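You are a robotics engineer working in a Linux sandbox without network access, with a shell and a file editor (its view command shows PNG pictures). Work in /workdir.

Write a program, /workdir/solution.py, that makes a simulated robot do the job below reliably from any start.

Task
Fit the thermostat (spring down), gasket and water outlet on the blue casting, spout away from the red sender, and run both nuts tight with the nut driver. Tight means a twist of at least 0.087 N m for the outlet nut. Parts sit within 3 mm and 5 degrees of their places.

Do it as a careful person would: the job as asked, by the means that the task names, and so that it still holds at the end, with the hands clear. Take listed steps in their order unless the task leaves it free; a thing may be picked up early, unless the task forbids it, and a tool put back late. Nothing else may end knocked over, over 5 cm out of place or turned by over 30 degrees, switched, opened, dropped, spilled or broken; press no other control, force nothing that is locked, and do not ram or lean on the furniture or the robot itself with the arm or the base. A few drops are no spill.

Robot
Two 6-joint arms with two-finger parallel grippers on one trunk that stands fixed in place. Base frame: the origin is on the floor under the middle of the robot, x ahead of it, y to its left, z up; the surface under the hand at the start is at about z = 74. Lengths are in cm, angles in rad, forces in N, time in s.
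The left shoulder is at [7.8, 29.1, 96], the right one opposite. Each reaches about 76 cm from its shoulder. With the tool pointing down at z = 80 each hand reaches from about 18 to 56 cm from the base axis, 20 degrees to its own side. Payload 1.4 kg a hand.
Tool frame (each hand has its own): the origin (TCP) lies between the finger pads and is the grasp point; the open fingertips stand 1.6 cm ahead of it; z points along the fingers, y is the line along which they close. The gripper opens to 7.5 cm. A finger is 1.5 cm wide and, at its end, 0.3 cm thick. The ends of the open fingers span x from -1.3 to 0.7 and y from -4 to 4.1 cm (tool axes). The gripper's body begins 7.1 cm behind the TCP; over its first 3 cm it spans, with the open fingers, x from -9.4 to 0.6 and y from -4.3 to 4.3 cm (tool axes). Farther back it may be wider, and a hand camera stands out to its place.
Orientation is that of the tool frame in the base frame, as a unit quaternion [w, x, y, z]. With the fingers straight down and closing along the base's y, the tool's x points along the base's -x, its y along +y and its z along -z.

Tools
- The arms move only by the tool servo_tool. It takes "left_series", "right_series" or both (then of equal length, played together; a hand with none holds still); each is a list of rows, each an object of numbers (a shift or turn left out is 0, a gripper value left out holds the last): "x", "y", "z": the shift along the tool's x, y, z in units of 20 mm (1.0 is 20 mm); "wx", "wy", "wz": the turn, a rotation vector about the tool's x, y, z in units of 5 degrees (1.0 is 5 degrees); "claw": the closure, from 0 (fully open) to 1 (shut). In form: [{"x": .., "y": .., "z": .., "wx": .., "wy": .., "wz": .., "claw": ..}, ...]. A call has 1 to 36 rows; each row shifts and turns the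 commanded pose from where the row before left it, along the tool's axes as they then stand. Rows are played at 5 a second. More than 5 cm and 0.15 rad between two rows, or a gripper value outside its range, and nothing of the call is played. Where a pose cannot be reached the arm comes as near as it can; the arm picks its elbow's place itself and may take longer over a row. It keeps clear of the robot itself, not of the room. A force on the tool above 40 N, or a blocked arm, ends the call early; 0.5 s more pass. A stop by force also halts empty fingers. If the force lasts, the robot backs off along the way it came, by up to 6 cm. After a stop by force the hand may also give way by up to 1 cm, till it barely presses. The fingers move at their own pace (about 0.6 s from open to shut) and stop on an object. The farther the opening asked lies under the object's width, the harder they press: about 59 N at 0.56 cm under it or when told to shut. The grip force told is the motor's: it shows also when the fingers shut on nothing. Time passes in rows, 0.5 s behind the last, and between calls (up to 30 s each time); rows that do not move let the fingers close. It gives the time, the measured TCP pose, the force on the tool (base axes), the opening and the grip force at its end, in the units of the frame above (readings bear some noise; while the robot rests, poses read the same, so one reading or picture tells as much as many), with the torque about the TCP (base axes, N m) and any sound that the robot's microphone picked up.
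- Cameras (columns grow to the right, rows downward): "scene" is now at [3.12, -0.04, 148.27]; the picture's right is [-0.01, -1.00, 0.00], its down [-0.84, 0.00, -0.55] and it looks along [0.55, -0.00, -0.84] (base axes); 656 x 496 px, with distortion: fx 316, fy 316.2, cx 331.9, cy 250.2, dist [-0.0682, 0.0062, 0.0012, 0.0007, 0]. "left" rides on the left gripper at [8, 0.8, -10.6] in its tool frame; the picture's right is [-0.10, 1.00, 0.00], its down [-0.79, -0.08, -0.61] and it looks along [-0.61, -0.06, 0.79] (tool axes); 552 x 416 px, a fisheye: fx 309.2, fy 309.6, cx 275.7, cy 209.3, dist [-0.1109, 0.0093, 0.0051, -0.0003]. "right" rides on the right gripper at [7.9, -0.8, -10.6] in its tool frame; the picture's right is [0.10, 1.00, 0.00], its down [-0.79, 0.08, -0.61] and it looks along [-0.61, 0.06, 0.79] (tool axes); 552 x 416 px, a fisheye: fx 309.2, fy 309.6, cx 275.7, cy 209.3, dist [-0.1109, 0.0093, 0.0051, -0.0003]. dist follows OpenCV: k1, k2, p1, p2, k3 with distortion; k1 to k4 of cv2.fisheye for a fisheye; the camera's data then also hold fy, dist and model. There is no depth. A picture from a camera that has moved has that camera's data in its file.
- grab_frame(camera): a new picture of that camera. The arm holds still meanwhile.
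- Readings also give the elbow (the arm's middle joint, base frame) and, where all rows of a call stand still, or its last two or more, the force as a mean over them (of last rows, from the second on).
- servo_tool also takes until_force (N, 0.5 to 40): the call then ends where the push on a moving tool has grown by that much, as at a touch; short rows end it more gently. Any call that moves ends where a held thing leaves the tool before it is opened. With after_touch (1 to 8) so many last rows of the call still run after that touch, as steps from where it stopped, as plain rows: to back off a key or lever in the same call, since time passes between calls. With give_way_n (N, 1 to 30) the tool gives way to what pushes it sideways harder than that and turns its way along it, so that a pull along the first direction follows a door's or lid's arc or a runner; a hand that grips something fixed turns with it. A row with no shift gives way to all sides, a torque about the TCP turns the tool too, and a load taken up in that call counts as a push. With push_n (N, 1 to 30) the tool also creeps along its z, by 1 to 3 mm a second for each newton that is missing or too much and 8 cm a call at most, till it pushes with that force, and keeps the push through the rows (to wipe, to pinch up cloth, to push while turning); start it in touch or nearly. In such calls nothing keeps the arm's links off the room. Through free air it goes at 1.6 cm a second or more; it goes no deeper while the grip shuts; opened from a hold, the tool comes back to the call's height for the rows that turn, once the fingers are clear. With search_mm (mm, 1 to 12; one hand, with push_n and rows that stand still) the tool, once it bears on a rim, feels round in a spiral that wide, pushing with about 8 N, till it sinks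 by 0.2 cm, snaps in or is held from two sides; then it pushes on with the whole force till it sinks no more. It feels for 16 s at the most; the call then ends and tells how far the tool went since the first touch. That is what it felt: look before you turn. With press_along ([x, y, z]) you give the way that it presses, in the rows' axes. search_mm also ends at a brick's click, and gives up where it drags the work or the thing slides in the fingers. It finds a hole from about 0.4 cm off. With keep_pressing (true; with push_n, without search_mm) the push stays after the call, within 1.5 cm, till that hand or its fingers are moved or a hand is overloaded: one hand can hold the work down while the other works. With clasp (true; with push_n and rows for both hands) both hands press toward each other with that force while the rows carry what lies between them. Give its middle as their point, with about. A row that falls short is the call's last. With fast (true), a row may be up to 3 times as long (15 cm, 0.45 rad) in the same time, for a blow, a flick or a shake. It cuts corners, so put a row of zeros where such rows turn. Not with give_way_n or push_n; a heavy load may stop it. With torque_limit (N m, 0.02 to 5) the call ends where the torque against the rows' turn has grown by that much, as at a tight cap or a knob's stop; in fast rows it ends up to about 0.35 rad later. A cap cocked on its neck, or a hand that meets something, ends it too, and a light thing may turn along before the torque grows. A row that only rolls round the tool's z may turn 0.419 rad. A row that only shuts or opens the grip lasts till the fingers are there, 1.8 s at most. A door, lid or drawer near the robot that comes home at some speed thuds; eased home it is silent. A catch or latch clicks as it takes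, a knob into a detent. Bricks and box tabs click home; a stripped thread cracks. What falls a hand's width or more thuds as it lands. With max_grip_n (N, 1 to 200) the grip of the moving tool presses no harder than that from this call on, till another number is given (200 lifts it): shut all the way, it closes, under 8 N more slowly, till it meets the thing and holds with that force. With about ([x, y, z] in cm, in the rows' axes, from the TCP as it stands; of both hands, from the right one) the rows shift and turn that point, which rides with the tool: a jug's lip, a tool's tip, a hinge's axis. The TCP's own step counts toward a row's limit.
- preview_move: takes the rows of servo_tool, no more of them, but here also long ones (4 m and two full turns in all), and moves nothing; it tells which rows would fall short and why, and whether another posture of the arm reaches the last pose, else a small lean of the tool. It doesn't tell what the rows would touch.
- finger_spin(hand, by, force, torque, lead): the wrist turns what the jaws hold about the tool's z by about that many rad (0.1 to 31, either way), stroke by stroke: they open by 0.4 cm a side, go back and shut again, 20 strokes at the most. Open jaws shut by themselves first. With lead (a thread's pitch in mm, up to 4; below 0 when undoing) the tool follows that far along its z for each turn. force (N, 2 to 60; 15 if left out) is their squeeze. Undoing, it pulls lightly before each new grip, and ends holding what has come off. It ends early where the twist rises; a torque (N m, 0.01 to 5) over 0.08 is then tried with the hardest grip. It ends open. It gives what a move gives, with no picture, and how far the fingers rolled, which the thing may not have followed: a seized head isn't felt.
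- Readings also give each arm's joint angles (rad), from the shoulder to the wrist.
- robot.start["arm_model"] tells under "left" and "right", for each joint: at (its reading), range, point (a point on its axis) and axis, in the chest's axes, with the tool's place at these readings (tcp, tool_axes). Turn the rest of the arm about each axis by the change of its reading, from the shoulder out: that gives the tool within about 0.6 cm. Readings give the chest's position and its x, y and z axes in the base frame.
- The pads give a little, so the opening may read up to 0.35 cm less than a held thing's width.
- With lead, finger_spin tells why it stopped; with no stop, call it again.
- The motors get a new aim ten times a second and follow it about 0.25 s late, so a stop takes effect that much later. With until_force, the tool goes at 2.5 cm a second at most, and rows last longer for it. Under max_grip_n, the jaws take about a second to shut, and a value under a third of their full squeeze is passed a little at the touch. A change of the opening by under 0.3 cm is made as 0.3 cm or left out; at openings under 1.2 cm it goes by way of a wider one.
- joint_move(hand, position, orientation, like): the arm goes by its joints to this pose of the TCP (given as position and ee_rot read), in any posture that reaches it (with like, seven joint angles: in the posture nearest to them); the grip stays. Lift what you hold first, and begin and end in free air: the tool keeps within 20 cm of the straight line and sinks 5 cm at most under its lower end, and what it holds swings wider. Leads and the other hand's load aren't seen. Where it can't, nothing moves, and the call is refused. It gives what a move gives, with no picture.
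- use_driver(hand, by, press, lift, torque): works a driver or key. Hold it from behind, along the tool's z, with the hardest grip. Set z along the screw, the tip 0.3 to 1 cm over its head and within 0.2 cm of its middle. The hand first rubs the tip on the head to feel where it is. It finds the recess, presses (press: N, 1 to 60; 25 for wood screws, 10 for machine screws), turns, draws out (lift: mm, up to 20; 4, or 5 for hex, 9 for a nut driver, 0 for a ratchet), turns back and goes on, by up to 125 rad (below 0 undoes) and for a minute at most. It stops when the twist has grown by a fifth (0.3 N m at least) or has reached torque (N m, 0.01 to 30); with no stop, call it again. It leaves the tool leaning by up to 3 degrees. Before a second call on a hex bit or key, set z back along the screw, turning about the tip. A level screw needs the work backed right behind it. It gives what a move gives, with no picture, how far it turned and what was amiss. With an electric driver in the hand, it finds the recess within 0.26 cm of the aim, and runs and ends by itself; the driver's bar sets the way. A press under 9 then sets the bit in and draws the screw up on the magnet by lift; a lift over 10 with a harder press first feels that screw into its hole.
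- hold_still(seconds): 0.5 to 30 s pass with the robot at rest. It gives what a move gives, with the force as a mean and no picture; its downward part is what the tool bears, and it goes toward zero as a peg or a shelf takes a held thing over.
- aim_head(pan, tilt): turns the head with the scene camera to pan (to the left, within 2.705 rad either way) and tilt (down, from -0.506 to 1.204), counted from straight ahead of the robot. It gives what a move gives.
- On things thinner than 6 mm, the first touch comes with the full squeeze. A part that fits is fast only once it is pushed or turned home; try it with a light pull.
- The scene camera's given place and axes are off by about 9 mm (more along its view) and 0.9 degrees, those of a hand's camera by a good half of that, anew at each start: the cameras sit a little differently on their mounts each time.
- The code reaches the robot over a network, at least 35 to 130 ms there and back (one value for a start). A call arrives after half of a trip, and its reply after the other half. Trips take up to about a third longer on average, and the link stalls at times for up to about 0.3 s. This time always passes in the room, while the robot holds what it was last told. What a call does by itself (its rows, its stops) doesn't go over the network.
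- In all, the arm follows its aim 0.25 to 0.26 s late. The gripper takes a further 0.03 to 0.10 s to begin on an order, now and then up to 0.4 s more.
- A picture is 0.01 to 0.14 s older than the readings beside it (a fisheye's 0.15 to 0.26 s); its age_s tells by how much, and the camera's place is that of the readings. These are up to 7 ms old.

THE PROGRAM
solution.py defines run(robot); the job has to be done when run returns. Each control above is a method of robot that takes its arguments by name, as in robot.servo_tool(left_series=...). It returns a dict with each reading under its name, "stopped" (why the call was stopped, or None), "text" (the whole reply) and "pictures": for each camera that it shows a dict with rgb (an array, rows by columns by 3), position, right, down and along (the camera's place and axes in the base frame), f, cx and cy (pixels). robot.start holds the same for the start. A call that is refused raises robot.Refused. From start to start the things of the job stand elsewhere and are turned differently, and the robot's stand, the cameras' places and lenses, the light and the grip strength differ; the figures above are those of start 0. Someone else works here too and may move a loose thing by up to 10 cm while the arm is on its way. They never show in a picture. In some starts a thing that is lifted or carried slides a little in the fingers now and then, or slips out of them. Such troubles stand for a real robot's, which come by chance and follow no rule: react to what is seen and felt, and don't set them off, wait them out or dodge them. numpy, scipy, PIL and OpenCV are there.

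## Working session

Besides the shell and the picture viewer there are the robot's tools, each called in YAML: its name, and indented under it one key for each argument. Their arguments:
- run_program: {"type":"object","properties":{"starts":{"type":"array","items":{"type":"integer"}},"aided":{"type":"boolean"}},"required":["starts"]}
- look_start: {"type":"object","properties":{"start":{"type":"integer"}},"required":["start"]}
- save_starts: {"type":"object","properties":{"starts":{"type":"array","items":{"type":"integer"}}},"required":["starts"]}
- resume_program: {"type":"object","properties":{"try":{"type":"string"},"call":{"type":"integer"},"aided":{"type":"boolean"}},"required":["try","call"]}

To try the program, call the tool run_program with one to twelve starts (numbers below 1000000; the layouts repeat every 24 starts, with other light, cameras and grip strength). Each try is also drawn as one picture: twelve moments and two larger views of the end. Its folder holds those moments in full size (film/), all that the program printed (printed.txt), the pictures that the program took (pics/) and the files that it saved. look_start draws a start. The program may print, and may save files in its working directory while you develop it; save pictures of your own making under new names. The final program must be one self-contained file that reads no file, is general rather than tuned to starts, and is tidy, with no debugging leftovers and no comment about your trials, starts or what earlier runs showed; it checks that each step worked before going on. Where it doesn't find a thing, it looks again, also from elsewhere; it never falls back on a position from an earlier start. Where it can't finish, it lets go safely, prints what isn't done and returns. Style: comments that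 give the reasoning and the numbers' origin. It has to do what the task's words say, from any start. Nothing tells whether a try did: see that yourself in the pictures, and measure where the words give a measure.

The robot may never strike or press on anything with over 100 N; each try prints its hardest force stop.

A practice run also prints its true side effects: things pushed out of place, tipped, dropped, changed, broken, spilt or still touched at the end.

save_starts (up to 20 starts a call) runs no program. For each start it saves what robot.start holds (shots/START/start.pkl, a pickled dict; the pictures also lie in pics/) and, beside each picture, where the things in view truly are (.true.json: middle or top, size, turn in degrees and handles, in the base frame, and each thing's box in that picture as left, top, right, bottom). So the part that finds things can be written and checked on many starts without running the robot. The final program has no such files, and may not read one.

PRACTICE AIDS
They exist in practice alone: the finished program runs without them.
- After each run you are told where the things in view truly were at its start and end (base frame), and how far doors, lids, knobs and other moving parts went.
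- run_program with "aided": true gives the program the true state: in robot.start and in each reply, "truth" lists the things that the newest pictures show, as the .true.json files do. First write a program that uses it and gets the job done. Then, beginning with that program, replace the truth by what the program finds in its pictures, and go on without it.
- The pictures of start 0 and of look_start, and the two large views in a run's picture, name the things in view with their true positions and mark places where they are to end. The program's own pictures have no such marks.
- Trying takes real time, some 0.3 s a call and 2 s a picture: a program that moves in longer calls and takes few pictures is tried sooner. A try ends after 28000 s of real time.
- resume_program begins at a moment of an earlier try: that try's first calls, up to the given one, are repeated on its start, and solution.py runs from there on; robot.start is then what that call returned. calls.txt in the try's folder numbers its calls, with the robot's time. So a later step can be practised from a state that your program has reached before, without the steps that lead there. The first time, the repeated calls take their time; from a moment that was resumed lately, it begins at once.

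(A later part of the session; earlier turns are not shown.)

```bash
cd /workdir; cut -c1-200 runs/024_start2/log.txt
```

```text
[6]   look jump left [-0.28 -1.2   0.02] 0.82
[13]   look jump right [-0.73 -0.63 -0.09] 0.76
[17]  spot nut driver [ -3.55 -29.05  -5.48] y27 t0.4  true [ -3.5 -29.   -0.6] y0 t0
[17]  spot gasket [ 6.49 22.04 -4.72] y0 t0.2  true [ 6.5 22.  -4.6] y0 t0
[17]  spot thermostat [-14.34  -2.13  -4.37] y-1 t0.2  true [-14.3  -2.1  -5.2] y-100 t0
[17]  spot outlet [  9.15 -18.24  -5.61] y-9 t0.2  true [ 10.4 -18.4  -1.8] y-9 t0
[17]  spot nut [-11.93   2.99  -6.52] y21 t0.0  true [-11.9   3.   -6.6] y144 t0
[17]  spot nut [-11.94   2.97  -6.52] y28 t0.0  true [-11.9   3.   -6.6] y144 t0
== 0 the thermostat call 17 t=35 real 40
[17]  plan thermostat left pen 0.0 lean 30 q [-44.  30.  28. -85.  -3.  -4.] -> [-32.  43.  -7. -64.  -1.  -1.] goal
[20]   look jump left [-0.27  0.37  0.02] 0.79
[20]  spot thermostat [-14.46  -2.11  -4.36] y-3 t0.4  true [-14.3  -2.1  -5.2] y-100 t0
[20]  plan thermostat left pen 0.0 lean 30 q [-44.  31.  26. -84.  -5.  -6.] -> [-32.  44.  -9. -63.  -1.  -1.] goal
[30]   held [-14.42  -1.98  -0.1 ] y-3 t2.1 m 0.87 0.87 dg [-0.   -0.    0.05] F [ 0.1 -0.4 -4.4]  true [-14.3  -2.   -0.9] y-102 t1
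[30]  pick thermostat True 2.86
[32]   held [-0.14  0.1   5.24] y15 t0.5 m 0.87 0.87 dg [ 0.01 -0.01 -0.  ] F [ 0.1 -0.6  1.9]  true [-0.1  0.1  4.5] y-84 t1
[34]   held [-0.03  0.17  3.04] y15 t0.2 m 0.86 0.86 dg [ 0.  0. -0.] F [-5.4  3.6 -1.1]  true [0.  0.2 2.3] y-84 t1
[38]   held [-0.03  0.18  0.64] y15 t0.8 m 0.88 0.88 dg [-0.01 -0.01  0.  ] F [0.5 0.4 1.4]  true [0.  0.2 0. ] y-84 t1
[42]  rubbed 0.4 7 [-0.03  0.18 -0.34] y15 t0.3
[43]   held [ 0.07  0.05 -0.18] y15 t0.1 m 0.78 0.84 dg [ 0.01 -0.01  0.05] F [ 4.1 -2.8  8.7]  true [ 0.   0.1 -0.9] y-85 t0
[47]  check thermostat [ 0.04  0.07 -0.17] y15 t0.8 m 0.98  true [ 0.   0.1 -0.9] y-85 t0
== 1 the gasket call 47 t=97 real 101
[47]  plan gasket left pen 0.0 lean 22 q [ -5.  53. -16. -45. -23. -66.] -> [-32.  48. -20. -45. -16. -38.] goal
[49]   POOR LOOK left 0.60 658
[49]  spot gasket [ 6.53 22.03 -4.62] y-0 t0.1  true [ 6.5 22.  -4.6] y0 t0
[49]  plan gasket left pen 0.0 lean 23 q [ -5.  53. -15. -45. -23. -66.] -> [-33.  49. -20. -45. -16. -38.] goal
[51]   POOR LOOK left 0.59 574
[59]   held [ 6.51 22.32 -0.31] y7 t0.2 m 0.89 0.88 dg [-0.14  0.28  0.03] F [ 7.8 -0.3 -1.2]  true [ 6.5 22.2 -0.4] y6 t0
[59]  pick gasket True 1.21
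[61]   held [-0.05  0.02  4.3 ] y0 t0.0 m 0.82 0.81 dg [-0.01  0.02  0.01] F [-0.9  0.3  2.2]  true [0.  0.  4.3] y0 t0
[63]   held [0.05 0.02 2.12] y0 t0.2 m 0.77 0.77 dg [-0.01  0.    0.01] F [-3.6  1.8  0.9]  true [0.1 0.  2.1] y0 t1
[67]  rubbed 0.2 1.5 [-0.06  0.04  0.5 ] y-0 t0.4
[68]   held [0.01 0.14 0.98] y1 t8.4 m 0.27 0.82 dg [-0.07  0.04  0.47] F [-5.9  3.7 -0.1]  true [0.1 0.  0.9] y0 t9
[72]   look jump left [ 0.   -0.08 -0.26] 0.75
[72]  check gasket [0.   0.03 0.  ] y1 t0.5 m 0.96  true [0.1 0.  0.1] y0 t0
== 2 the outlet call 72 t=140 real 148
[72]  plan outlet right pen 0.0 lean 30 q [ 14.  53. -14. -68.   3.   8.] -> [ 37.  47. -17. -59.  -3.  -3.] goal
[75]   look jump right [-0.02 -0.26  0.01] 0.91
[75]  spot outlet [  9.09 -18.25  -5.48] y-10 t0.3  true [ 10.4 -18.4  -1.8] y-9 t0
[75]  plan outlet right pen 0.0 lean 30 q [ 14.  53. -14. -68.   3.   8.] -> [ 37.  47. -17. -59.  -3.  -3.] goal
[85]   held [  8.61 -18.33  -1.66] y-10 t1.3 m 0.83 0.83 dg [0.05 0.01 0.  ] F [ 0.7 -0.2 -4.3]  true [ 10.1 -18.5   2. ] y-9 t1
[85]  pick outlet True 5.08
[87]   held [-0.31 -0.17  3.57] y1 t0.9 m 0.82 0.82 dg [ 0.01 -0.   -0.  ] F [-2.3 -2.3 -1.5]  true [ 1.2 -0.1  7.3] y0 t1
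[89]   held [-0.34 -0.17  1.99] y1 t1.0 m 0.82 0.83 dg [ 0.  0. -0.] F [ 0.2 -0.9  1.3]  true [ 1.1 -0.1  5.7] y0 t1
[93]  rubbed 0.25 4 [-0.12 -0.06  0.  ] y-0 t0.3
[94]   held [-0.04 -0.08  0.15] y0 t0.1 m 0.74 0.74 dg [ 0.01  0.   -0.  ] F [4.3 2.9 7.4]  true [ 1.4 -0.1  3.9] y0 t0
[98]  check outlet [-0.08 -0.1   0.19] y0 t0.1 m 0.77  true [ 1.4 -0.1  3.9] y0 t0
== 3 starting the left nut call 98 t=189 real 221
[98]  plan nut left pen 0.0 lean 32 q [-44.  38.  19. -70.  26.  58.] -> [-29.  37.  -1. -65.   8.  14.] goal
[101]   look jump left [ 0.26  0.15 -0.01] 0.74
[101]  spot nut [-12.01   3.    -6.53] y22 t0.1  true [-11.9   3.   -6.6] y144 t0
[101]  plan nut left pen 0.0 lean 24 q [-41.  40.  14. -62.  19.  59.] -> [-28.  44. -14. -50.   5.  15.] goal
[111]   held [-11.95   3.12  -2.19] y23 t0.5 m 0.97 0.98 dg [-0.05 -0.   -0.01] F [ 0.  -0.9 -2.1]  true [-11.9   3.   -2.2] y143 t0
[111]  pick nut True 0.92
[113]   held [-0.06  4.81  4.63] y-10 t1.1 m 0.89 0.92 dg [-0.01 -0.   -0.01] F [-6.1  3.2 -0.5]  true [-0.1  4.7  4.7] y109 t1
[115]   held [0.12 4.86 2.56] y-10 t0.4 m 0.93 0.93 dg [-0.    0.01  0.  ] F [-1.6  1.6  1.8]  true [0.1 4.8 2.6] y109 t0
[117]   held [0.05 4.76 2.48] y-10 t0.5 m 0.93 0.90 dg [-0. -0.  0.] F [-0.2  0.2  2. ]  true [0.  4.7 2.5] y109 t0
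[120]  rubbed 0.25 6 [-0.11  4.74  1.77] y-10 t0.5
[122]   held [-0.    4.64  1.86] y-40 t0.9 m 0.83 0.84 dg [ 0.03 -0.    0.05] F [-5.   1.4 -8.7]  true [0.  4.6 1.9] y80 t0
[127]  check nut [0.03 4.66 1.87] y-40 t0.1 m 1.00  true [0.  4.6 1.9] y80 t0
== 4 starting the right nut call 127 t=243 real 288
[127]  plan nut right pen 0.0 lean 32 q [ 43.  44.   7. -75.  22.  43.] -> [ 30.  40.  -6. -64.  11.  20.] goal
[130]  spot nut None  true [0.  4.6 1.9] y80 t0 [ -8.7 -17.   -5.1] y117 t0
[130]  FIND nut
[133]  spot nut None  true [0.  4.6 1.9] y80 t0
[135]  spot nut None  true [0.  4.6 1.9] y80 t0 [ -8.7 -17.   -5.1] y117 t0
[138]  spot nut [ -8.7  -17.01  -5.06] y-2 t0.0  true [ -8.7 -17.   -5.1] y117 t0
[138]  plan nut right pen 0.0 lean 32 q [ 28.  26.  38. -92. -15. -23.] -> [ 30.  40.  -6. -64.  11.  20.] goal
[140]  spot nut [ -8.74 -17.    -5.06] y-1 t0.0  true [ -8.7 -17.   -5.1] y117 t0
[140]  plan nut right pen 0.0 lean 32 q [ 27.  26.  38. -92. -14. -22.] -> [ 30.  40.  -6. -64.  11.  20.] goal
[150]   held [ -8.96 -17.14  -0.86] y-1 t0.7 m 0.82 0.83 dg [-0.02 -0.01 -0.03] F [ 0.2  0.2 -3.2]  true [ -8.9 -17.2  -0.8] y119 t0
[150]  pick nut True 0.92
[152]   held [ 0.04 -4.77  4.57] y50 t0.3 m 0.94 0.95 dg [ 0.   -0.01 -0.  ] F [-5.9 -3.2  0.3]  true [ 0.1 -4.8  4.5] y170 t1
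[154]   held [-0.05 -4.81  2.45] y50 t0.4 m 0.89 0.90 dg [-0.  0.  0.] F [ 0.  -0.7  3.3]  true [ 0.  -4.8  2.4] y170 t1
[157]  rubbed 0.25 6 [-0.03 -4.66  1.72] y50 t0.2
[159]   look jump right [-0.15 -0.15 -0.19] 0.78
[159]   held [-0.08 -4.63  1.95] y20 t0.2 m 0.90 0.92 dg [0.01 0.   0.02] F [ 5.1  1.9 -4.9]  true [ 0.  -4.6  1.9] y140 t0
[164]  check nut [-0.03 -4.58  1.92] y20 t0.3 m 0.96  true [ 0.  -4.6  1.9] y140 t0
== 5 tightening the left nut call 164 t=323 real 382
[164]  plan nut driver right pen 0.0 lean 50 q [  -2.   17.   46. -108.   22.   23.] -> [ 33.  44. -20. -63.  35.  37.] goal
[166]   look jump right [-0.01  0.23  0.19] 0.84
[166]  spot nut driver [ -3.39 -28.95  -5.72] y32 t2.3  true [ -3.5 -29.   -0.6] y0 t0
[166]  plan nut driver right pen 0.0 lean 48 q [  -3.   19.   42. -103.   25.   28.] -> [ 33.  44. -20. -62.  34.  38.] goal
[174]   held [ -3.66 -28.97  -1.42] y29 t2.2 m 0.78 0.78 dg [-0.06 -0.01  0.06] F [-0.1  0.2 -2.4]  true [ -3.7 -29.    3.6] y0 t0
[174]  pick nut driver True 3.06
[176]   held [-0.61  4.11  4.67] y21 t8.1 m 0.71 0.67 dg [ 0.01  0.01 -0.  ] F [0.8 0.2 1.5]  true [-1.5  3.7  9.6] y-6 t10
[178]   held [-0.66  4.25  2.89] y21 t8.1 m 0.67 0.67 dg [-0.  0. -0.] F [ 0.5 -0.2  1.5]  true [-1.5  3.8  7.8] y-6 t10
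[182]   held [0.39 4.73 2.11] y-1 t1.4 m 0.73 0.73 dg [ 0.01  0.   -0.03] F [-4.3 -2.5  9. ]  true [-0.1  4.7  7.1] y-29 t2
[182]  hook_in False
[184]   look jump right [-0.02 -0.13 -0.25] 0.80
[186]   look jump right [-0.28  0.17  0.01] 0.78
[186]   held [-0.69  4.59  3.01] y58 t8.5 m 0.62 0.64 dg [-0.01 -0.   -0.02] F [-4.8 -4.2 -0.9]  true [-1.2  3.5  7.9] y29 t8
[188]   held [-0.46  4.29  2.93] y57 t8.0 m 0.60 0.58 dg [ 0.01 -0.   -0.01] F [-0.5 -0.2  1.2]  true [-1.   3.2  7.9] y29 t8
[192]   held [0.98 5.2  2.2 ] y36 t2.8 m 0.63 0.66 dg [-0.03  0.03  0.  ] F [1.1 0.3 6.8]  true [0.4 4.6 7.2] y6 t0
[192]  hook_in False
[194]   look jump right [-0.2  -0.04 -0.21] 0.78
[196]   look jump right [-0.26  0.1  -0.02] 0.78
[196]   held [-0.86  4.36  2.47] y39 t7.3 m 0.63 0.64 dg [-0.    0.01 -0.01] F [ 4.2  5.  -0.9]  true [-1.7  3.5  7.4] y9 t5
[198]   held [-0.68  4.22  2.48] y40 t7.6 m 0.63 0.64 dg [-0.    0.01 -0.01] F [ 3.9  3.8 -1.4]  true [-1.5  3.4  7.4] y9 t5
[202]   held [-0.41  3.96  0.76] y17 t1.9 m 0.68 0.71 dg [-0.02 -0.08  0.01] F [-5.1 -3.1  2.5]  true [-0.8  3.9  5.8] y-13 t4
[202]  hook_in False
[206]   look jump right [-0.25  0.13 -0.03] 0.78
[206]   held [-0.72  4.31  2.53] y50 t7.9 m 0.58 0.63 dg [-0.01  0.    0.  ] F [ 3.3  0.8 -1.7]  true [-1.4  3.3  7.4] y20 t5
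[208]   held [-0.66  4.24  2.54] y50 t7.9 m 0.58 0.65 dg [-0.01  0.03  0.01] F [ 2.5  2.5 -1.2]  true [-1.3  3.2  7.5] y20 t5
[212]   held [-0.4   4.04  0.76] y28 t1.7 m 0.69 0.69 dg [-0.01 -0.02 -0.  ] F [-4.7 -4.3  2.7]  true [-0.7  3.8  5.8] y0 t4
[212]  hook_in False
[214]  RECOVER the socket does not go over the nut
[216]   look jump right [-0.27  0.13 -0.06] 0.77
[216]   held [-1.09  3.93  2.39] y45 t3.1 m 0.54 0.64 dg [-0.59 -0.04  0.01] F [ 4.8  4.9 -1.9]  true [-1.5  3.5  7.4] y15 t5
[218]   held [-0.53  4.06  2.47] y45 t7.6 m 0.60 0.54 dg [-0.01 -0.    0.01] F [ 4.1  2.8 -1.9]  true [-1.2  3.3  7.4] y15 t9
[222]   held [0.1  4.74 1.45] y25 t0.6 m 0.67 0.67 dg [-0.02  0.01  0.01] F [-5.4 -4.7  3.1]  true [-0.2  4.5  6.4] y-4 t2
[222]  hook_in True
[293]  drive 71 [0.09 0.08 0.07 0.08 0.09 0.08 0.1  0.12 0.08 0.07 0.12 0.4 ] open 2.6 2.69 3.09
[296]   POOR LOOK right 0.57 621
[296]   held [-0.19  4.73  1.02] y11 t6.1 m 0.71 0.76 dg [-0.3  -0.06  0.02] F [ -0.2 -11.  -13.4]  true [-0.8  5.   6.1] y75 t6
[297]   POOR LOOK right 0.58 604
[297]  check nut [-0.    4.55  1.28] y8 t0.5 m 0.00  true [-0.4  4.6  1.5] y75 t3
[297]  RECOVER the nut is not in its place
[300]   look jump right [-0.14 -0.09 -0.25] 0.64
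[300]   held [-0.16  4.43  1.34] y66 t7.2 m 0.67 0.68 dg [-0.01 -0.05  0.06] F [ 2.9  2.9 -5.5]  true [-0.6  4.   6.3] y127 t8
[302]   held [-0.11  4.44  1.29] y66 t6.5 m 0.67 0.66 dg [ 0.   -0.01  0.02] F [ -2.8  -0.3 -11.3]  true [-0.5  4.   6.2] y129 t7
[304]   look jump right [ 0.04 -0.08  0.25] 0.74
[304]   held [0.19 4.84 0.96] y45 t2.2 m 0.67 0.74 dg [-0.06 -0.    0.03] F [-5.1 -6.5  5.9]  true [0.1 4.9 5.9] y108 t4
[304]  hook_in True
[306]  drive 2 [ 0.44 -0.02] open 2.58 3.625 4.67
[306]  RECOVER the nut driver is not between the fingers
Traceback (most recent call last):
  File "solution.py", line 1776, in dev_run
    job.attempt(step)
    ~~~~~~~~~~~^^^^^^
  File "solution.py", line 1636, in attempt
    return step(*args)
  File "solution.py", line 1647, in <lambda>
    ('tightening the left nut', lambda: self.tighten(self.nuts[0])),
                                        ~~~~~~~~~~~~^^^^^^^^^^^^^^
  File "solution.py", line 1596, in tighten
    self.drive(hand, self.engage(hand, nut))
                     ~~~~~~~~~~~^^^^^^^^^^^
  File "solution.py", line 1558, in engage
    if self.hook_in(hand, start @ turn(Z, -behind), 9 * DEG, -22 * DEG, 1.2):
       ~~~~~~~~~~~~^^^^^^^^^^^^^^^^^^^^^^^^^^^^^^^^^^^^^^^^^^^^^^^^^^^^^^^^^
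  File "solution.py", line 1717, in g
    t0 = time.process_time(); r = f(self, *a, **k); _last['cpu_' + name] = _last.get('cpu_' + name, 0) + time.process_time() - t0
                                  ~^^^^^^^^^^^^^^^
  File "solution.py", line 1541, in hook_in
    self.bring(hand, pose(0.3, 0, tilt), 0.8)
    ~~~~~~~~~~^^^^^^^^^^^^^^^^^^^^^^^^^^^^^^^
  File "solution.py", line 1412, in bring
    if gap(self.see_held(hand), believed)[0] < 0.2:
           ~~~~~~~~~~~~~^^^^^^
  File "solution.py", line 1717, in g
    t0 = time.process_time(); r = f(self, *a, **k); _last['cpu_' + name] = _last.get('cpu_' + name, 0) + time.process_time() - t0
                                  ~^^^^^^^^^^^^^^^
  File "solution.py", line 1400, in see_held
    raise Failed(f'the {thing.name} can\'t be made out in the hand')
<run_path>.Failed: the nut driver can't be made out in the hand

real 1197 cpu 79 {'cpu_costs': 3, 'cpu_travel': 2, 'cpu_look': 40, 'cpu_spot': 12, 'cpu_plan': 3, 'cpu_see_held': 34, 'cpu_pick': 9, 'cpu_rub': 0, 'cpu_find': 2, 'cpu_hook_in': 16, 'cpu_recover': 0}
```

```bash
cd /workdir && ls && wc -l src/*.py models.src devtools.py && cat src/00*.py src/10_geometry.py src/20_vision.py
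```

```text
b.sh
base0.py
bundle.py
cam.py
dev.py
devtools.py
e2.py
e3.py
e4.py
edge.py
fits.pkl
fits2.pkl
kin.py
mk.py
models.src
mont.py
pics
runs
shots
solution.py
src
start0
t1.py
t10.py
t11.py
t12.py
t13.py
t14.py
t15.py
t16.py
t17.py
t18.py
t19.py
t2.py
t20.py
t21.py
t22.py
t3.py
t4.py
t5.py
t6.py
t7.py
t8.py
t9.py
tab.py
up.py
v
views.pkl
views2.pkl
views3.pkl
x.py
  153 src/10_geometry.py
  412 src/20_vision.py
  133 src/30_models.py
   61 src/40_estimate.py
  201 src/50_hand.py
  122 src/55_things.py
  185 src/60_bench.py
  169 src/70_handling.py
  213 src/80_job.py
  133 models.src
  133 devtools.py
 1915 total
import copy

import cv2
import numpy as np
from scipy.spatial import ConvexHull
from scipy.spatial.transform import Rotation

DEG = np.pi / 180
X, Y, Z = np.eye(3)


class Failed(Exception):
    """A step could not be done."""


# ---------------------------------------------------------------- poses (4 x 4 matrices, cm)

def unit(v):
    v = np.asarray(v, float)
    return v / (np.linalg.norm(v, axis=-1, keepdims=True) + 1e-12)


def frame(p=(0, 0, 0), rot=None):
    t = np.eye(4)
    t[:3, 3] = p
    if rot is not None:
        t[:3, :3] = rot
    return t


def shift(x, y, z):
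    return frame((x, y, z))


def turn(axis, angle=1.0):
    return frame(rot=cv2.Rodrigues(np.asarray(axis, float) * angle)[0])


def rotvec(t):
    return Rotation.from_matrix(t[:3, :3]).as_rotvec()


def inv(t):
    return frame(-t[:3, :3].T @ t[:3, 3], t[:3, :3].T)


def apply(t, points):
    return np.asarray(points, float) @ t[:3, :3].T + t[:3, 3]


def screw(v):
    """The pose that shifts by v[:3] and turns by the rotation vector v[3:]."""
    return frame(v[:3], cv2.Rodrigues(np.asarray(v[3:], float))[0])


def unscrew(t):
    return np.r_[t[:3, 3], rotvec(t)]


def about(point, t):
    """The motion t, taken about a point instead of the origin."""
    return frame(point) @ t @ frame(-np.asarray(point, float))


def blend(a, b, s):
    return frame(a[:3, 3] + s * (b[:3, 3] - a[:3, 3]), (a @ turn(rotvec(inv(a) @ b), s))[:3, :3])


def gap(a, b):
    """Distance and angle between two poses."""
    return np.linalg.norm(a[:3, 3] - b[:3, 3]), np.linalg.norm(rotvec(inv(a) @ b))


def wrap(angle, period=2 * np.pi):
    return (angle + period / 2) % period - period / 2


def yaw_of(t):
    return np.arctan2(t[1, 0] - t[0, 1], t[0, 0] + t[1, 1])


def tilt_of(t):
    return np.arccos(np.clip(t[2, 2], -1, 1))


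DOWN = np.diag([-1.0, 1.0, -1.0, 1.0])


def tool_pose(point, heading, lean):
    """Fingers down at a point, then leaning so that they point along the heading; the jaws stay level."""
    return frame(point) @ turn(Z, heading) @ turn(Y, -lean) @ DOWN


class Linkage:
    """Closed-form kinematics of one arm. Its angles are: base yaw, shoulder, elbow, wrist pitch, wrist swing, roll."""

    def __init__(self, model, chest):
        used = [0, 1, 3, 4, 5, 6]
        at, limits = np.array(model['at'])[used], np.array(model['range'])[used]
        points, axes = np.array(model['point'])[used], unit(np.array(model['axis'])[used])
        # Turn the model into the posture with the upper arm upright and the tool down; read the links off there.
        home = np.array([0, 0, 1, 1, 1, 0]) * np.pi / 2
        t = frame(chest)
        for i in range(6):
            step = about(points[i], turn(axes[i], home[i] - at[i]))
            points[i], axes[i] = apply(t, points[i]), t[:3, :3] @ axes[i]
            t = t @ step
        tcp = apply(t, model['tcp'])
        wrist = np.r_[points[5, :2], points[4, 2]]
        self.root = np.r_[points[0, :2], points[1, 2]]
        self.offset = points[1, 0] - points[0, 0]
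        self.upper = points[2, 2] - points[1, 2]
        fore = points[3] - points[2]
        self.fore, self.bend = np.hypot(fore[0], fore[2]), np.arctan2(fore[0], fore[2])
        self.drop = points[3, 2] - wrist[2]
        self.wrist = (wrist - tcp) * [-1, 0, -1]
        signs = np.sign((axes * [Z, Y, Y, Y, X, Z]).sum(1))
        self.limits = np.sort((limits - home[:, None]) * signs[:, None], axis=1)
        self.limits[2, 0] = max(self.limits[2, 0], 0.3 - self.bend)      # never a straight elbow

    def joints(self, q):
        """Shoulder, elbow, forearm's end and wrist."""
        pitch = np.array([q[1], q[1] + q[2] + self.bend, q[1] + q[2] + q[3] + np.pi])
        links = np.array([self.upper, self.fore, self.drop])
        r = self.offset + np.r_[0, np.cumsum(links * np.sin(pitch))]
        return self.root + np.c_[r * np.cos(q[0]), r * np.sin(q[0]), np.r_[0, np.cumsum(links * np.cos(pitch))]]

    def forward(self, q):
        rot = (turn(Z, q[0]) @ turn(Y, q[1] + q[2] + q[3]) @ turn(X, q[4]) @ turn(Z, q[5]) @ DOWN)[:3, :3]
        return frame(self.joints(q)[3] - rot @ self.wrist, rot)

    def inverse(self, t):
        """Angles for one pose or a stack of them; nan where the arm is too short."""
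        t = np.asarray(t)
        w = t[..., :3, :3] @ self.wrist + t[..., :3, 3] - self.root
        yaw = np.arctan2(w[..., 1], w[..., 0])
        c, s = np.cos(yaw)[..., None], np.sin(yaw)[..., None]
        m = t[..., :3, :3] * [-1, 1, -1]
        ahead, side, up = c * m[..., 0, :] + s * m[..., 1, :], c * m[..., 1, :] - s * m[..., 0, :], m[..., 2, :]
        pitch = np.arctan2(ahead[..., 2], up[..., 2])
        swing = -np.arcsin(np.clip(side[..., 2], -1, 1))
        roll = np.arctan2(side[..., 0], side[..., 1])
        r = np.hypot(w[..., 0], w[..., 1]) - self.offset + self.drop * np.sin(pitch)
        h = w[..., 2] + self.drop * np.cos(pitch)
        with np.errstate(invalid='ignore'):
            knee = np.arccos((r * r + h * h - self.upper ** 2 - self.fore ** 2) / (2 * self.upper * self.fore))
        shoulder = np.arctan2(r, h) - np.arctan2(self.fore * np.sin(knee), self.upper + self.fore * np.cos(knee))
        elbow = knee - self.bend
        return np.stack([yaw, shoulder, elbow, pitch - shoulder - elbow, swing, roll], -1)

    def room(self, q):
        """How far (rad) the nearest joint is from its end; negative out of reach."""
        return np.nan_to_num(np.minimum(q - self.limits[:, 0], self.limits[:, 1] - q).min(-1), nan=-1.0)


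# ---------------------------------------------------------------- shapes

def ring(radius, z=0.0, n=24, start=0.0):
    a = start + np.arange(n) * 2 * np.pi / n
    return np.c_[radius * np.cos(a), radius * np.sin(a), np.full(n, float(z))]


def lathe(profile, n=24, start=0.0):
    """Corner points of a body of revolution; the profile lists (radius, z)."""
    return np.vstack([ring(r, z, n, start) for r, z in profile])


def box(xs, ys, zs):
    return np.array([[x, y, z] for x in xs for y in ys for z in zs], float)


def spaced(line, step):
    """Evenly spaced points along a polyline, with their directions."""
    legs = np.diff(line, axis=0)
    ends = np.r_[0, np.cumsum(np.linalg.norm(legs, axis=1))]
    n = max(1, round(ends[-1] / step))
    s = (np.arange(n) + 0.5) * ends[-1] / n
    i = np.searchsorted(ends, s) - 1
    return line[i] + unit(legs[i]) * (s - ends[i])[:, None], unit(legs[i])


class Shape:
    """Convex solids, which hide things and are in the way, and the edges by which a camera knows them."""

    def __init__(self, step=0.15):
        self.step = step
        self.solids = []                  # (planes, middle, radius, corners)
        self.edges = np.zeros((0, 18))    # point, direction, two face normals, outward, sharp, paint, solid

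    def _note(self, points, along, a, b, out, sharp, paint, solid):
        n = len(points)
        columns = [np.broadcast_to(c, (n, 3)) for c in (points, along, a, b, out)]
        self.edges = np.vstack([self.edges, np.column_stack(columns + [np.broadcast_to(c, n) for c in (sharp, paint, solid)])])

    def solid(self, corners, paint=None, creases=False, step=None):
        """Add a convex solid. With a paint its outline is looked for, with creases its sharp edges too."""
        hull = ConvexHull(corners)
        corners = hull.points
        middle = (corners.min(0) + corners.max(0)) / 2
        planes = hull.equations[np.unique(hull.equations.round(4), axis=0, return_index=True)[1]]
        self.solids.append((planes, middle, np.linalg.norm(corners - middle, axis=1).max(), corners[hull.vertices]))
        if paint is not None:
            face, side = np.nonzero(hull.neighbors > np.arange(len(hull.simplices))[:, None])
            a, b = hull.equations[face, :3], hull.equations[hull.neighbors[face, side], :3]
            start, end = corners[hull.simplices[face, (side + 1) % 3]], corners[hull.simplices[face, (side + 2) % 3]]
            cos = (a * b).sum(1)
            count = np.where(cos < 0.99999, np.maximum(1, np.linalg.norm(end - start, axis=1) // (step or self.step)), 0).astype(int)
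            i = np.repeat(np.arange(len(count)), count)
            s = (np.arange(len(i)) - np.repeat(np.cumsum(count) - count, count) + 0.5) / count[i]
            self._note(start[i] + (end - start)[i] * s[:, None], unit(end - start)[i], a[i], b[i], unit(a + b)[i],
                       creases & (cos[i] < 0.7), paint, len(self.solids) - 1)
        return self

    def line(self, points, normal, paint=0, closed=True, flip=False):
        """Add an edge drawn on the last solid's face; the paint lies to its left, or with flip to its right."""
        points = np.asarray(points, float)
        p, along = spaced(np.vstack([points, points[:1]]) if closed else points, self.step)
        self._note(p, along, normal, normal, np.cross(along, normal) * (-1 if flip else 1), True, paint, len(self.solids) - 1)
        return self

    def placed(self, t):
        moved = Shape(self.step)
        rot, p = t[:3, :3], t[:3, 3]
        for planes, middle, radius, corners in self.solids:
            normals = planes[:, :3] @ rot.T
            moved.solids.append((np.c_[normals, planes[:, 3] - normals @ p], apply(t, middle), radius, apply(t, corners)))
        moved.edges = self.edges.copy()
        moved.edges[:, :15] = (self.edges[:, :15].reshape(-1, 3) @ rot.T).reshape(-1, 15)
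        moved.edges[:, :3] += p
        return moved

    def __add__(self, other):
        both = Shape(self.step)
        both.solids = self.solids + other.solids
        both.edges = np.vstack([self.edges, other.edges])
        both.edges[len(self.edges):, 17] += len(self.solids)
        return both

    def outline(self, eye):
        """The edges that face an eye: outlines, and sharp edges seen from both sides."""
        e = self.edges
        look = unit(eye - e[:, :3])
        a, b = (e[:, 6:9] * look).sum(1), (e[:, 9:12] * look).sum(1)
        rim = (a > 0) != (b > 0)
        keep = rim | ((e[:, 15] > 0) & (np.minimum(a, b) > 0.12))
        e = e[keep]
        e[~rim[keep] & (a != b)[keep], 16] = ANY         # a crease has the same paint on both sides
        return e

    def hides(self, points, eye, owner=None, margin=-0.03):
        """Which points have a solid (grown by the margin) between them and the eye."""
        hidden = np.zeros(len(points), bool)
        rays = points - eye
        length = np.linalg.norm(rays, axis=1) + 1e-9
        for k, (planes, middle, radius, _) in enumerate(self.solids):
            nearest = np.clip(rays @ (middle - eye) / length ** 2, 0, 1)
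            near = ~hidden & (np.linalg.norm(eye + rays * nearest[:, None] - middle, axis=1) < radius + margin)
            if owner is not None:
                near &= owner != k
            if near.any():
                outside, rate = planes[:, :3] @ eye + planes[:, 3] - margin, rays[near] @ planes[:, :3].T
                s = -outside / np.where(rate == 0, 1e-12, rate)
                hidden[near] = np.where(rate < 0, s, 0).max(1).clip(0) < np.where(rate >= 0, s, 1).min(1).clip(None, 1)
        return hidden

    def clearance(self, points, limit=7.0):
        """For each point, about how far it is outside all solids (negative inside), up to a limit."""
        flat = np.reshape(points, (-1, 3))
        least = np.full(len(flat), limit)
        low, high = flat.min(0) - limit, flat.max(0) + limit
        for planes, _, _, corners in self.solids:
            a, b = corners.min(0), corners.max(0)
            if (a < high).all() and (b > low).all():
                off = np.linalg.norm(np.maximum(0, np.maximum(a - flat, flat - b)), axis=1)
                near = np.flatnonzero(off < least.clip(1e-9))
                depth = (flat[near] @ planes[:, :3].T + planes[:, 3]).max(1)
                least[near] = np.minimum(least[near], np.where(off[near] > 0, np.maximum(depth, off[near]), depth))
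        return least.reshape(np.shape(points)[:-1])


# ---------------------------------------------------------------- pictures

def sample(image, uv):
    """Bilinear look-up at any array of pixel places."""
    flat = np.nan_to_num(uv).reshape(-1, 2).astype(np.float32)
    grid = np.vstack([flat, np.zeros((-len(flat) % 1024, 2), np.float32)]).reshape(-1, 1024, 2)
    values = cv2.remap(image, grid, None, cv2.INTER_LINEAR, borderMode=cv2.BORDER_REPLICATE)
    return values.reshape((-1,) + image.shape[2:])[:len(flat)].reshape(uv.shape[:-1] + image.shape[2:])


def ramp(x, low, high):
    return np.clip((x - low) / (high - low), 0, 1)


def unbleached(rgb):
    """The cameras wash out bright colours; with this curve the wood has one hue from shade to full light."""
    return rgb / (1 - rgb / 400)


ANY, WOOD, BLUE, GREEN, BRASS, GREY, BROWN, RED, DARK = range(9)


class View:
    """A picture with its lens, the camera's pose and whatever stands in front of it."""

    def __init__(self, picture):
        self.rgb = picture['rgb'].astype(np.float32)
        axes = np.c_[picture['right'], picture['down'], picture['along']]
        self.told = frame(picture['position'], Rotation.from_matrix(axes).as_matrix())
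        self.pose = self.told
        self.focal = np.array([picture['f'], picture.get('fy', picture['f'])])
        self.middle = np.array([picture['cx'], picture['cy']])
        self.dist = np.array(picture.get('dist', np.zeros(5)), float)
        self.fisheye = picture.get('model') == 'fisheye'
        self.screen = Shape()             # the own hand, in the camera's frame
        self.balance = np.ones(3, np.float32)
        self.maps = {}

    @property
    def eye(self):
        return self.pose[:3, 3]

    def paint(self, paint, blur=0.0):
        """How much each pixel looks like a paint (0 to 1). Colours are told by hue alone, so shade doesn't matter."""
        if not self.maps:
            r, g, b = cv2.split(unbleached(cv2.GaussianBlur(self.rgb, (0, 0), 0.6)) * self.balance)
            total = r + g + b + 8
            warm, yellow = (r - g) / total, (g - b) / total
            # The limits lie midway between the things' (warm, yellow): wood (0.09, 0.14), mat (-0.08, 0.11),
            # outlet (0.01, 0.05), brass (0.2, 0.27), gasket (-0.23, 0.25), casting (-0.11, -0.2), blocks (0.16, 0.11).
            self.maps = {(p, 0.0): m.astype(np.float32) for p, m in {
                WOOD: ramp(warm, -0.04, 0.01) * ramp(warm, 0.19, 0.15) * ramp(yellow, 0.05, 0.09) * ramp(yellow, 0.25, 0.2),
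                BLUE: ramp(yellow, -0.02, -0.08),
                GREEN: ramp(warm, -0.11, -0.17) * ramp(yellow, 0.14, 0.2),
                BRASS: ramp(yellow, 0.175, 0.23) * ramp(warm, 0.02, 0.09),
                GREY: ramp(yellow, 0.11, 0.075) * ramp(yellow, -0.05, 0.0) * ramp(abs(warm - 0.03), 0.085, 0.05),
                BROWN: ramp(warm, 0.11, 0.14) * ramp(warm, 0.35, 0.28) * ramp(yellow, 0.18, 0.14),
                RED: ramp(warm, 0.25, 0.35),
                DARK: ramp(total / cv2.dilate(total, np.ones((15, 15))), 0.7, 0.4)}.items()}
        if (paint, blur) not in self.maps:
            self.maps[paint, blur] = cv2.GaussianBlur(self.maps[paint, 0.0], (0, 0), blur)
        return self.maps[paint, blur]

    def whiten(self, wood):
        """Take out the camera's colour cast, given points that show bare wood."""
        colours = unbleached(sample(self.rgb, self.pixels(wood[self.shows(wood)]))) + 1
        colours = colours[colours[:, 0] > 1.15 * colours[:, 2]]
        if len(colours) > 40:
            self.balance = np.float32([0.44, 0.35, 0.21] / np.median(colours / colours.sum(1, keepdims=True), axis=0))
            self.maps = {}

    def lens(self, p):
        k = self.dist
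        if self.fisheye:
            r = np.hypot(p[..., 0], p[..., 1]) + 1e-12
            t = np.arctan2(r, p[..., 2])
            bent = t * np.polyval([k[3], k[2], k[1], k[0], 1], t * t)
            return p[..., :2] * (bent / r)[..., None] * self.focal + self.middle
        x, y = (np.clip(p[..., i] / np.maximum(p[..., 2], 1e-3), -1.6, 1.6) for i in (0, 1))
        r2 = x * x + y * y
        g = 1 + r2 * (k[0] + r2 * (k[1] + r2 * k[4]))
        return np.stack([x * g + 2 * k[2] * x * y + k[3] * (r2 + 2 * x * x),
                         y * g + k[2] * (r2 + 2 * y * y) + 2 * k[3] * x * y], -1) * self.focal + self.middle

    def pixels(self, points):
        return self.lens((np.asarray(points, float) - self.eye) @ self.pose[:3, :3])

    def rays(self, uv):
        """Unit rays through pixels, by iterating the lens."""
        want = (np.reshape(uv, (-1, 2)) - self.middle) / self.focal
        guess = want.copy()
        for _ in range(20):
            r = np.linalg.norm(guess, axis=1, keepdims=True) + 1e-12
            ray = np.c_[guess * np.sin(r) / r, np.cos(r)] if self.fisheye else unit(np.c_[guess, np.ones(len(guess))])
            guess += want - (self.lens(ray) - self.middle) / self.focal
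        return ray @ self.pose[:3, :3].T

    def on_level(self, uv, z):
        rays = self.rays(uv)
        return self.eye + rays * ((z - self.eye[2]) / np.minimum(rays[:, 2], -1e-3))[:, None]

    def inside(self, uv, border=4):
        # A fisheye's picture is a disc of 0.93 focal lengths in radius.
        within = (uv > border).all(-1) & (uv < np.array(self.rgb.shape[1::-1]) - 1 - border).all(-1)
        return within & (np.linalg.norm((uv - self.middle) / self.focal, axis=-1) < (0.9 if self.fisheye else 1.3))

    def shows(self, points, others=None):
        """Which points are in the picture and not behind the own hand or the other things."""
        points = np.reshape(points, (-1, 3))
        seen = self.inside(self.pixels(points)) & ~self.screen.hides(apply(inv(self.pose), points), np.zeros(3), margin=0.08)
        return seen if others is None else seen & ~others.hides(points, self.eye)

    def patches(self, paint, size, others):
        """The middles (px) of the patches of a paint that are about `size` cm wide or more, but for known things."""
        cell = 0.15 if size < 1 else 0.3
        grid = np.stack(np.meshgrid(np.arange(-28, 21, cell), np.arange(-46, 46, cell), [-5.0]), -1)[:, :, 0]
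        uv = self.pixels(grid)
        mask = (sample(self.paint(paint), uv) > 0.5) & self.inside(uv)
        mask[mask] = ~(others.hides(grid[mask], self.eye, margin=0.35)
                       | self.screen.hides(apply(inv(self.pose), grid[mask]), np.zeros(3), margin=0.3))

        def disc(width):
            return cv2.getStructuringElement(cv2.MORPH_ELLIPSE, (int(width / cell) | 1,) * 2)

        # Rings are closed up, except by the grey of the outlet, which has none and whose hue also shows in specks.
        mask = cv2.morphologyEx(mask.astype(np.uint8), cv2.MORPH_CLOSE, disc(0.3 if paint == GREY else 1.8 * size))
        count, labels, stats, _ = cv2.connectedComponentsWithStats(cv2.morphologyEx(mask, cv2.MORPH_OPEN, disc(0.7 * size)))
        return [uv[labels == i].mean(0) for i in range(1, count) if stats[i, 4] * cell ** 2 < 25 * size ** 2]

    def edges_of(self, shape, t, others=None, cell=3.0):
        """The edges of a shape at pose t that this picture should show, about one per cell of pixels."""
        eye = apply(inv(t), self.eye)
        e = shape.outline(eye)
        uv = self.pixels(apply(t, e[:, :3]))
        keep = np.flatnonzero(self.inside(uv))
        e = e[keep[np.unique((uv[keep] // cell) @ [1, 1000], return_index=True)[1]]]
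        e = e[~shape.hides(e[:, :3], eye, e[:, 17])]
        return e[self.shows(apply(t, e[:, :3]), others)]

    def normals(self, edges, t):
        """Where edges fall in the picture, and their outward normals there."""
        p = apply(t, edges[:, :3])
        uv = self.pixels(p)
        along = unit(self.pixels(p + 0.01 * edges[:, 3:6] @ t[:3, :3].T) - uv)
        normal = np.c_[along[:, 1], -along[:, 0]]
        out = self.pixels(p + 0.01 * edges[:, 12:15] @ t[:3, :3].T) - uv
        return uv, normal * np.where((normal * out).sum(1) < 0, -1, 1)[:, None]

    def steps(self, uv, normal, paints, reach):
        """The strongest steps in colour along each normal: their offsets (px) and strengths."""
        s = np.arange(-np.ceil(reach) - 1, np.ceil(reach) + 1.1, 0.5)
        along = np.c_[-normal[:, 1], normal[:, 0]][:, None]
        places = uv[:, None] + s[:, None] * normal[:, None]
        profile = sum(sample(self.rgb, places + k * along) for k in (-0.8, 0, 0.8)) / 3
        slope = np.linalg.norm(profile[:, 2:] - profile[:, :-2], axis=2)
        a, b, c = slope[:, :-2], slope[:, 1:-1], slope[:, 2:]
        offset = s[2:-2] + 0.25 * (a - c) / np.minimum(a - 2 * b + c, -1e-6)
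        # Below 3 grey levels a pixel a step is grain; beyond some 20 it is no surer for being stronger.
        strength = np.where((b >= a) & (b > c), ramp(b, 2.5, 6) * (0.4 + 0.6 * b / (b + 12)), 0)
        for paint in np.unique(paints[paints != ANY]):
            like = sample(self.paint(int(paint)), places[paints == paint])
            like = np.pad(like, ((0, 0), (2, 2)), 'edge')
            strength[paints == paint] *= 0.3 + 0.7 * ramp(like[:, :-8] - like[:, 8:], 0, 0.4)
        best = np.argsort(-strength, axis=1)[:, :3 if reach < 5 else 5]
        return np.take_along_axis(offset, best, 1), np.take_along_axis(strength, best, 1)


class Fit:
    """A pose found by edges: its change x from the guess, the covariance of x, and the share of edges met."""

    def __init__(self, pose, x, cov, share, count, painted):
        self.pose, self.x, self.cov, self.share, self.count = pose, x, cov, share, count
        # Right fits meet 0.7 to 0.95 of their edges and have the paint inside; grain alone meets up to 0.45.
        self.merit = share * ramp(painted, 0.1, 0.4) * ramp(count, 8, 25)


def covariance(spread):
    return (np.diag(np.square(spread)) if np.ndim(spread) == 1 else spread) + 1e-10 * np.eye(6)


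def fit_edges(shape, guess, views, prior, others=None, start=None, widest=6.0, weigh=None):
    """Slide a shape's edges onto the pictures' edges. The pose is guess @ screw(x), with x ~ N(0, prior)."""
    prior = covariance(prior)
    stiff = np.linalg.inv(prior)
    x = np.zeros(6) if start is None else np.array(start, float)
    cov, share, count, painted = prior, 0.0, 0, []
    reaches = [r for r in (14, 9, 6, 4, 3, 2) if r <= widest] + [2, 1.5]
    for k, reach in enumerate(reaches):
        t = guess @ screw(x)
        if k in (0, len(reaches) - 3):
            edges = [v.edges_of(shape, t, others) for v in views]
        nudged = [guess @ screw(x + 1e-4 * d) for d in np.eye(6)]
        jac, offsets, strengths, weights, painted = [], [], [], [], []
        for v, e in zip(views, edges):
            if len(e):
                uv, normal = v.normals(e, t)
                jac.append(np.stack([((v.pixels(apply(n, e[:, :3])) - uv) * normal).sum(1) * 1e4 for n in nudged], 1))
                offset, strength = v.steps(uv, normal, e[:, 16], reach)
                offsets.append(offset)
                strengths.append(strength)
                weights.append(np.ones(len(e)) if weigh is None else weigh(e))
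                if k == len(reaches) - 1:
                    for paint in set(e[:, 16]) - {ANY}:
                        painted += list(sample(v.paint(int(paint)), (uv - 1.5 * normal)[e[:, 16] == paint]))
        if not jac:
            break
        jac, offsets, strengths, weights = (np.concatenate(a) for a in (jac, offsets, strengths, weights))
        dx = np.zeros(6)
        for width in np.geomspace(0.6 * reach, max(0.3 * reach, 0.55), 4):
            # Each edge point is shared among its candidate steps and the chance that none is right.
            match = strengths * np.exp(-0.5 * ((offsets - (jac @ dx)[:, None]) / width) ** 2)
            total = match.sum(1)
            aim = (match * offsets).sum(1) / (total + 1e-9)
            # Neighbouring points err alike, so each counts as a reading with an error of 1.2 px.
            w = weights * total / (total + 0.15) / max(1.2, width) ** 2
            info = jac.T @ (jac * w[:, None])
            cov = np.linalg.inv(info + stiff)
            dx = cov @ (jac.T @ (w * aim) - stiff @ x)
        x = x + dx
        met = (strengths * np.exp(-0.5 * ((offsets - (jac @ dx)[:, None]) / 0.7) ** 2)).max(1)
        share, count = np.average(ramp(met, 0.05, 0.45), weights=weights + 1e-9), len(met)
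    return Fit(guess @ screw(x), x, cov, share, count, np.mean(painted) if painted else 1.0)


def search_paint(shape, guess, views, prior, others=None):
    """Draw many poses from the prior and close in on those whose outline has the right colours on its inside.

    Returns the best change x from the guess (see fit_edges) and its score, from 0 to 1."""
    root = np.linalg.cholesky(covariance(prior))
    parts = []
    for v in views:
        e = v.edges_of(shape, guess, others)
        e = e[e[:, 16] != ANY]
        e = e[::len(e) // 400 + 1]
        if len(e):
            uv, normal = v.normals(e, guess)
            rate = np.stack([(v.pixels(apply(guess @ screw(1e-3 * d), e[:, :3])) - uv) * 1e3 for d in root.T])
            parts += [(v, int(p), uv[i], normal[i], rate[:, i]) for p in np.unique(e[:, 16]) for i in [e[:, 16] == p]]
    if not parts:
        return np.zeros(6), 0.0
    reach = np.sqrt(np.median(np.concatenate([(rate ** 2).sum((0, 2)) for *_, rate in parts])))
    size = np.sqrt(np.concatenate([uv for _, _, uv, *_ in parts]).var(0).sum())
    dice = np.random.default_rng(0)
    z, spread = np.zeros((1, 6)), 1.3
    while True:
        z = np.vstack([z, z[dice.integers(len(z), size=1500)] + spread * dice.normal(size=(1500, 6))])
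        blur = float(np.clip(round(min(0.3 * reach * spread, 0.3 * size)), 1, 10))
        score = 0
        for v, paint, uv, normal, rate in parts:
            places = uv + np.tensordot(z, rate, 1)
            colour = v.paint(paint, blur)
            score += (sample(colour, places - 1.5 * blur * normal) - sample(colour, places + 1.5 * blur * normal)).sum(1)
        score = score / sum(len(uv) for _, _, uv, *_ in parts)
        best = np.argsort(-score + 0.003 * (z * z).sum(1))[:20]
        z, spread = z[best], 0.6 * spread
        if reach * spread < 1.0:
            return root @ z[0], score[best[0]]


def locate(shape, guess, views, prior, others=None, weigh=None, draws=6):
    """Fit edges from several beginnings, since parallel edges a few pixels apart can trap a single fit."""
    prior = covariance(prior)
    starts = [None, search_paint(shape, guess, views, prior, others)[0]]
    starts += list(np.random.default_rng(1).multivariate_normal(np.zeros(6), prior, draws))
    fits = [fit_edges(shape, guess, views, prior, others, x, 4, weigh) for x in starts]
    most = max(f.count for f in fits)
    return max(fits, key=lambda f: f.share * min(f.count, 0.8 * most) - 0.3 * f.x @ np.linalg.solve(prior, f.x))


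def sweep(shape, guess, view, paint, reach):
    """Slide a guess over the table to where its outline best encloses the paint; returns a score and the pose."""
    e = shape.outline(apply(inv(guess), view.eye))
    e = e[e[:, 16] == paint]
    e = e[::len(e) // 120 + 1]
    e = e[~shape.hides(e[:, :3], apply(inv(guess), view.eye), e[:, 17])]
    if not len(e):
        return 0.0, guess
    uv, normal = view.normals(e, guess)
    rate = np.stack([view.pixels(apply(guess, e[:, :3]) + 0.1 * d) - uv for d in (X, Y)]) * 10
    steps = np.linspace(-reach, reach, 15)
    shifts = np.stack(np.meshgrid(steps, steps), -1).reshape(-1, 2)
    blur = float(np.clip(round(abs(rate).mean() * reach / 5), 1, 6))
    places, colour = uv + np.tensordot(shifts, rate, 1), view.paint(paint, blur)
    score = (sample(colour, places - 1.5 * blur * normal) - sample(colour, places + 1.5 * blur * normal)).mean(1)
    return score.max(), shift(*shifts[score.argmax()], 0) @ guesscat: 'src/00*.py': No such file or directory
```

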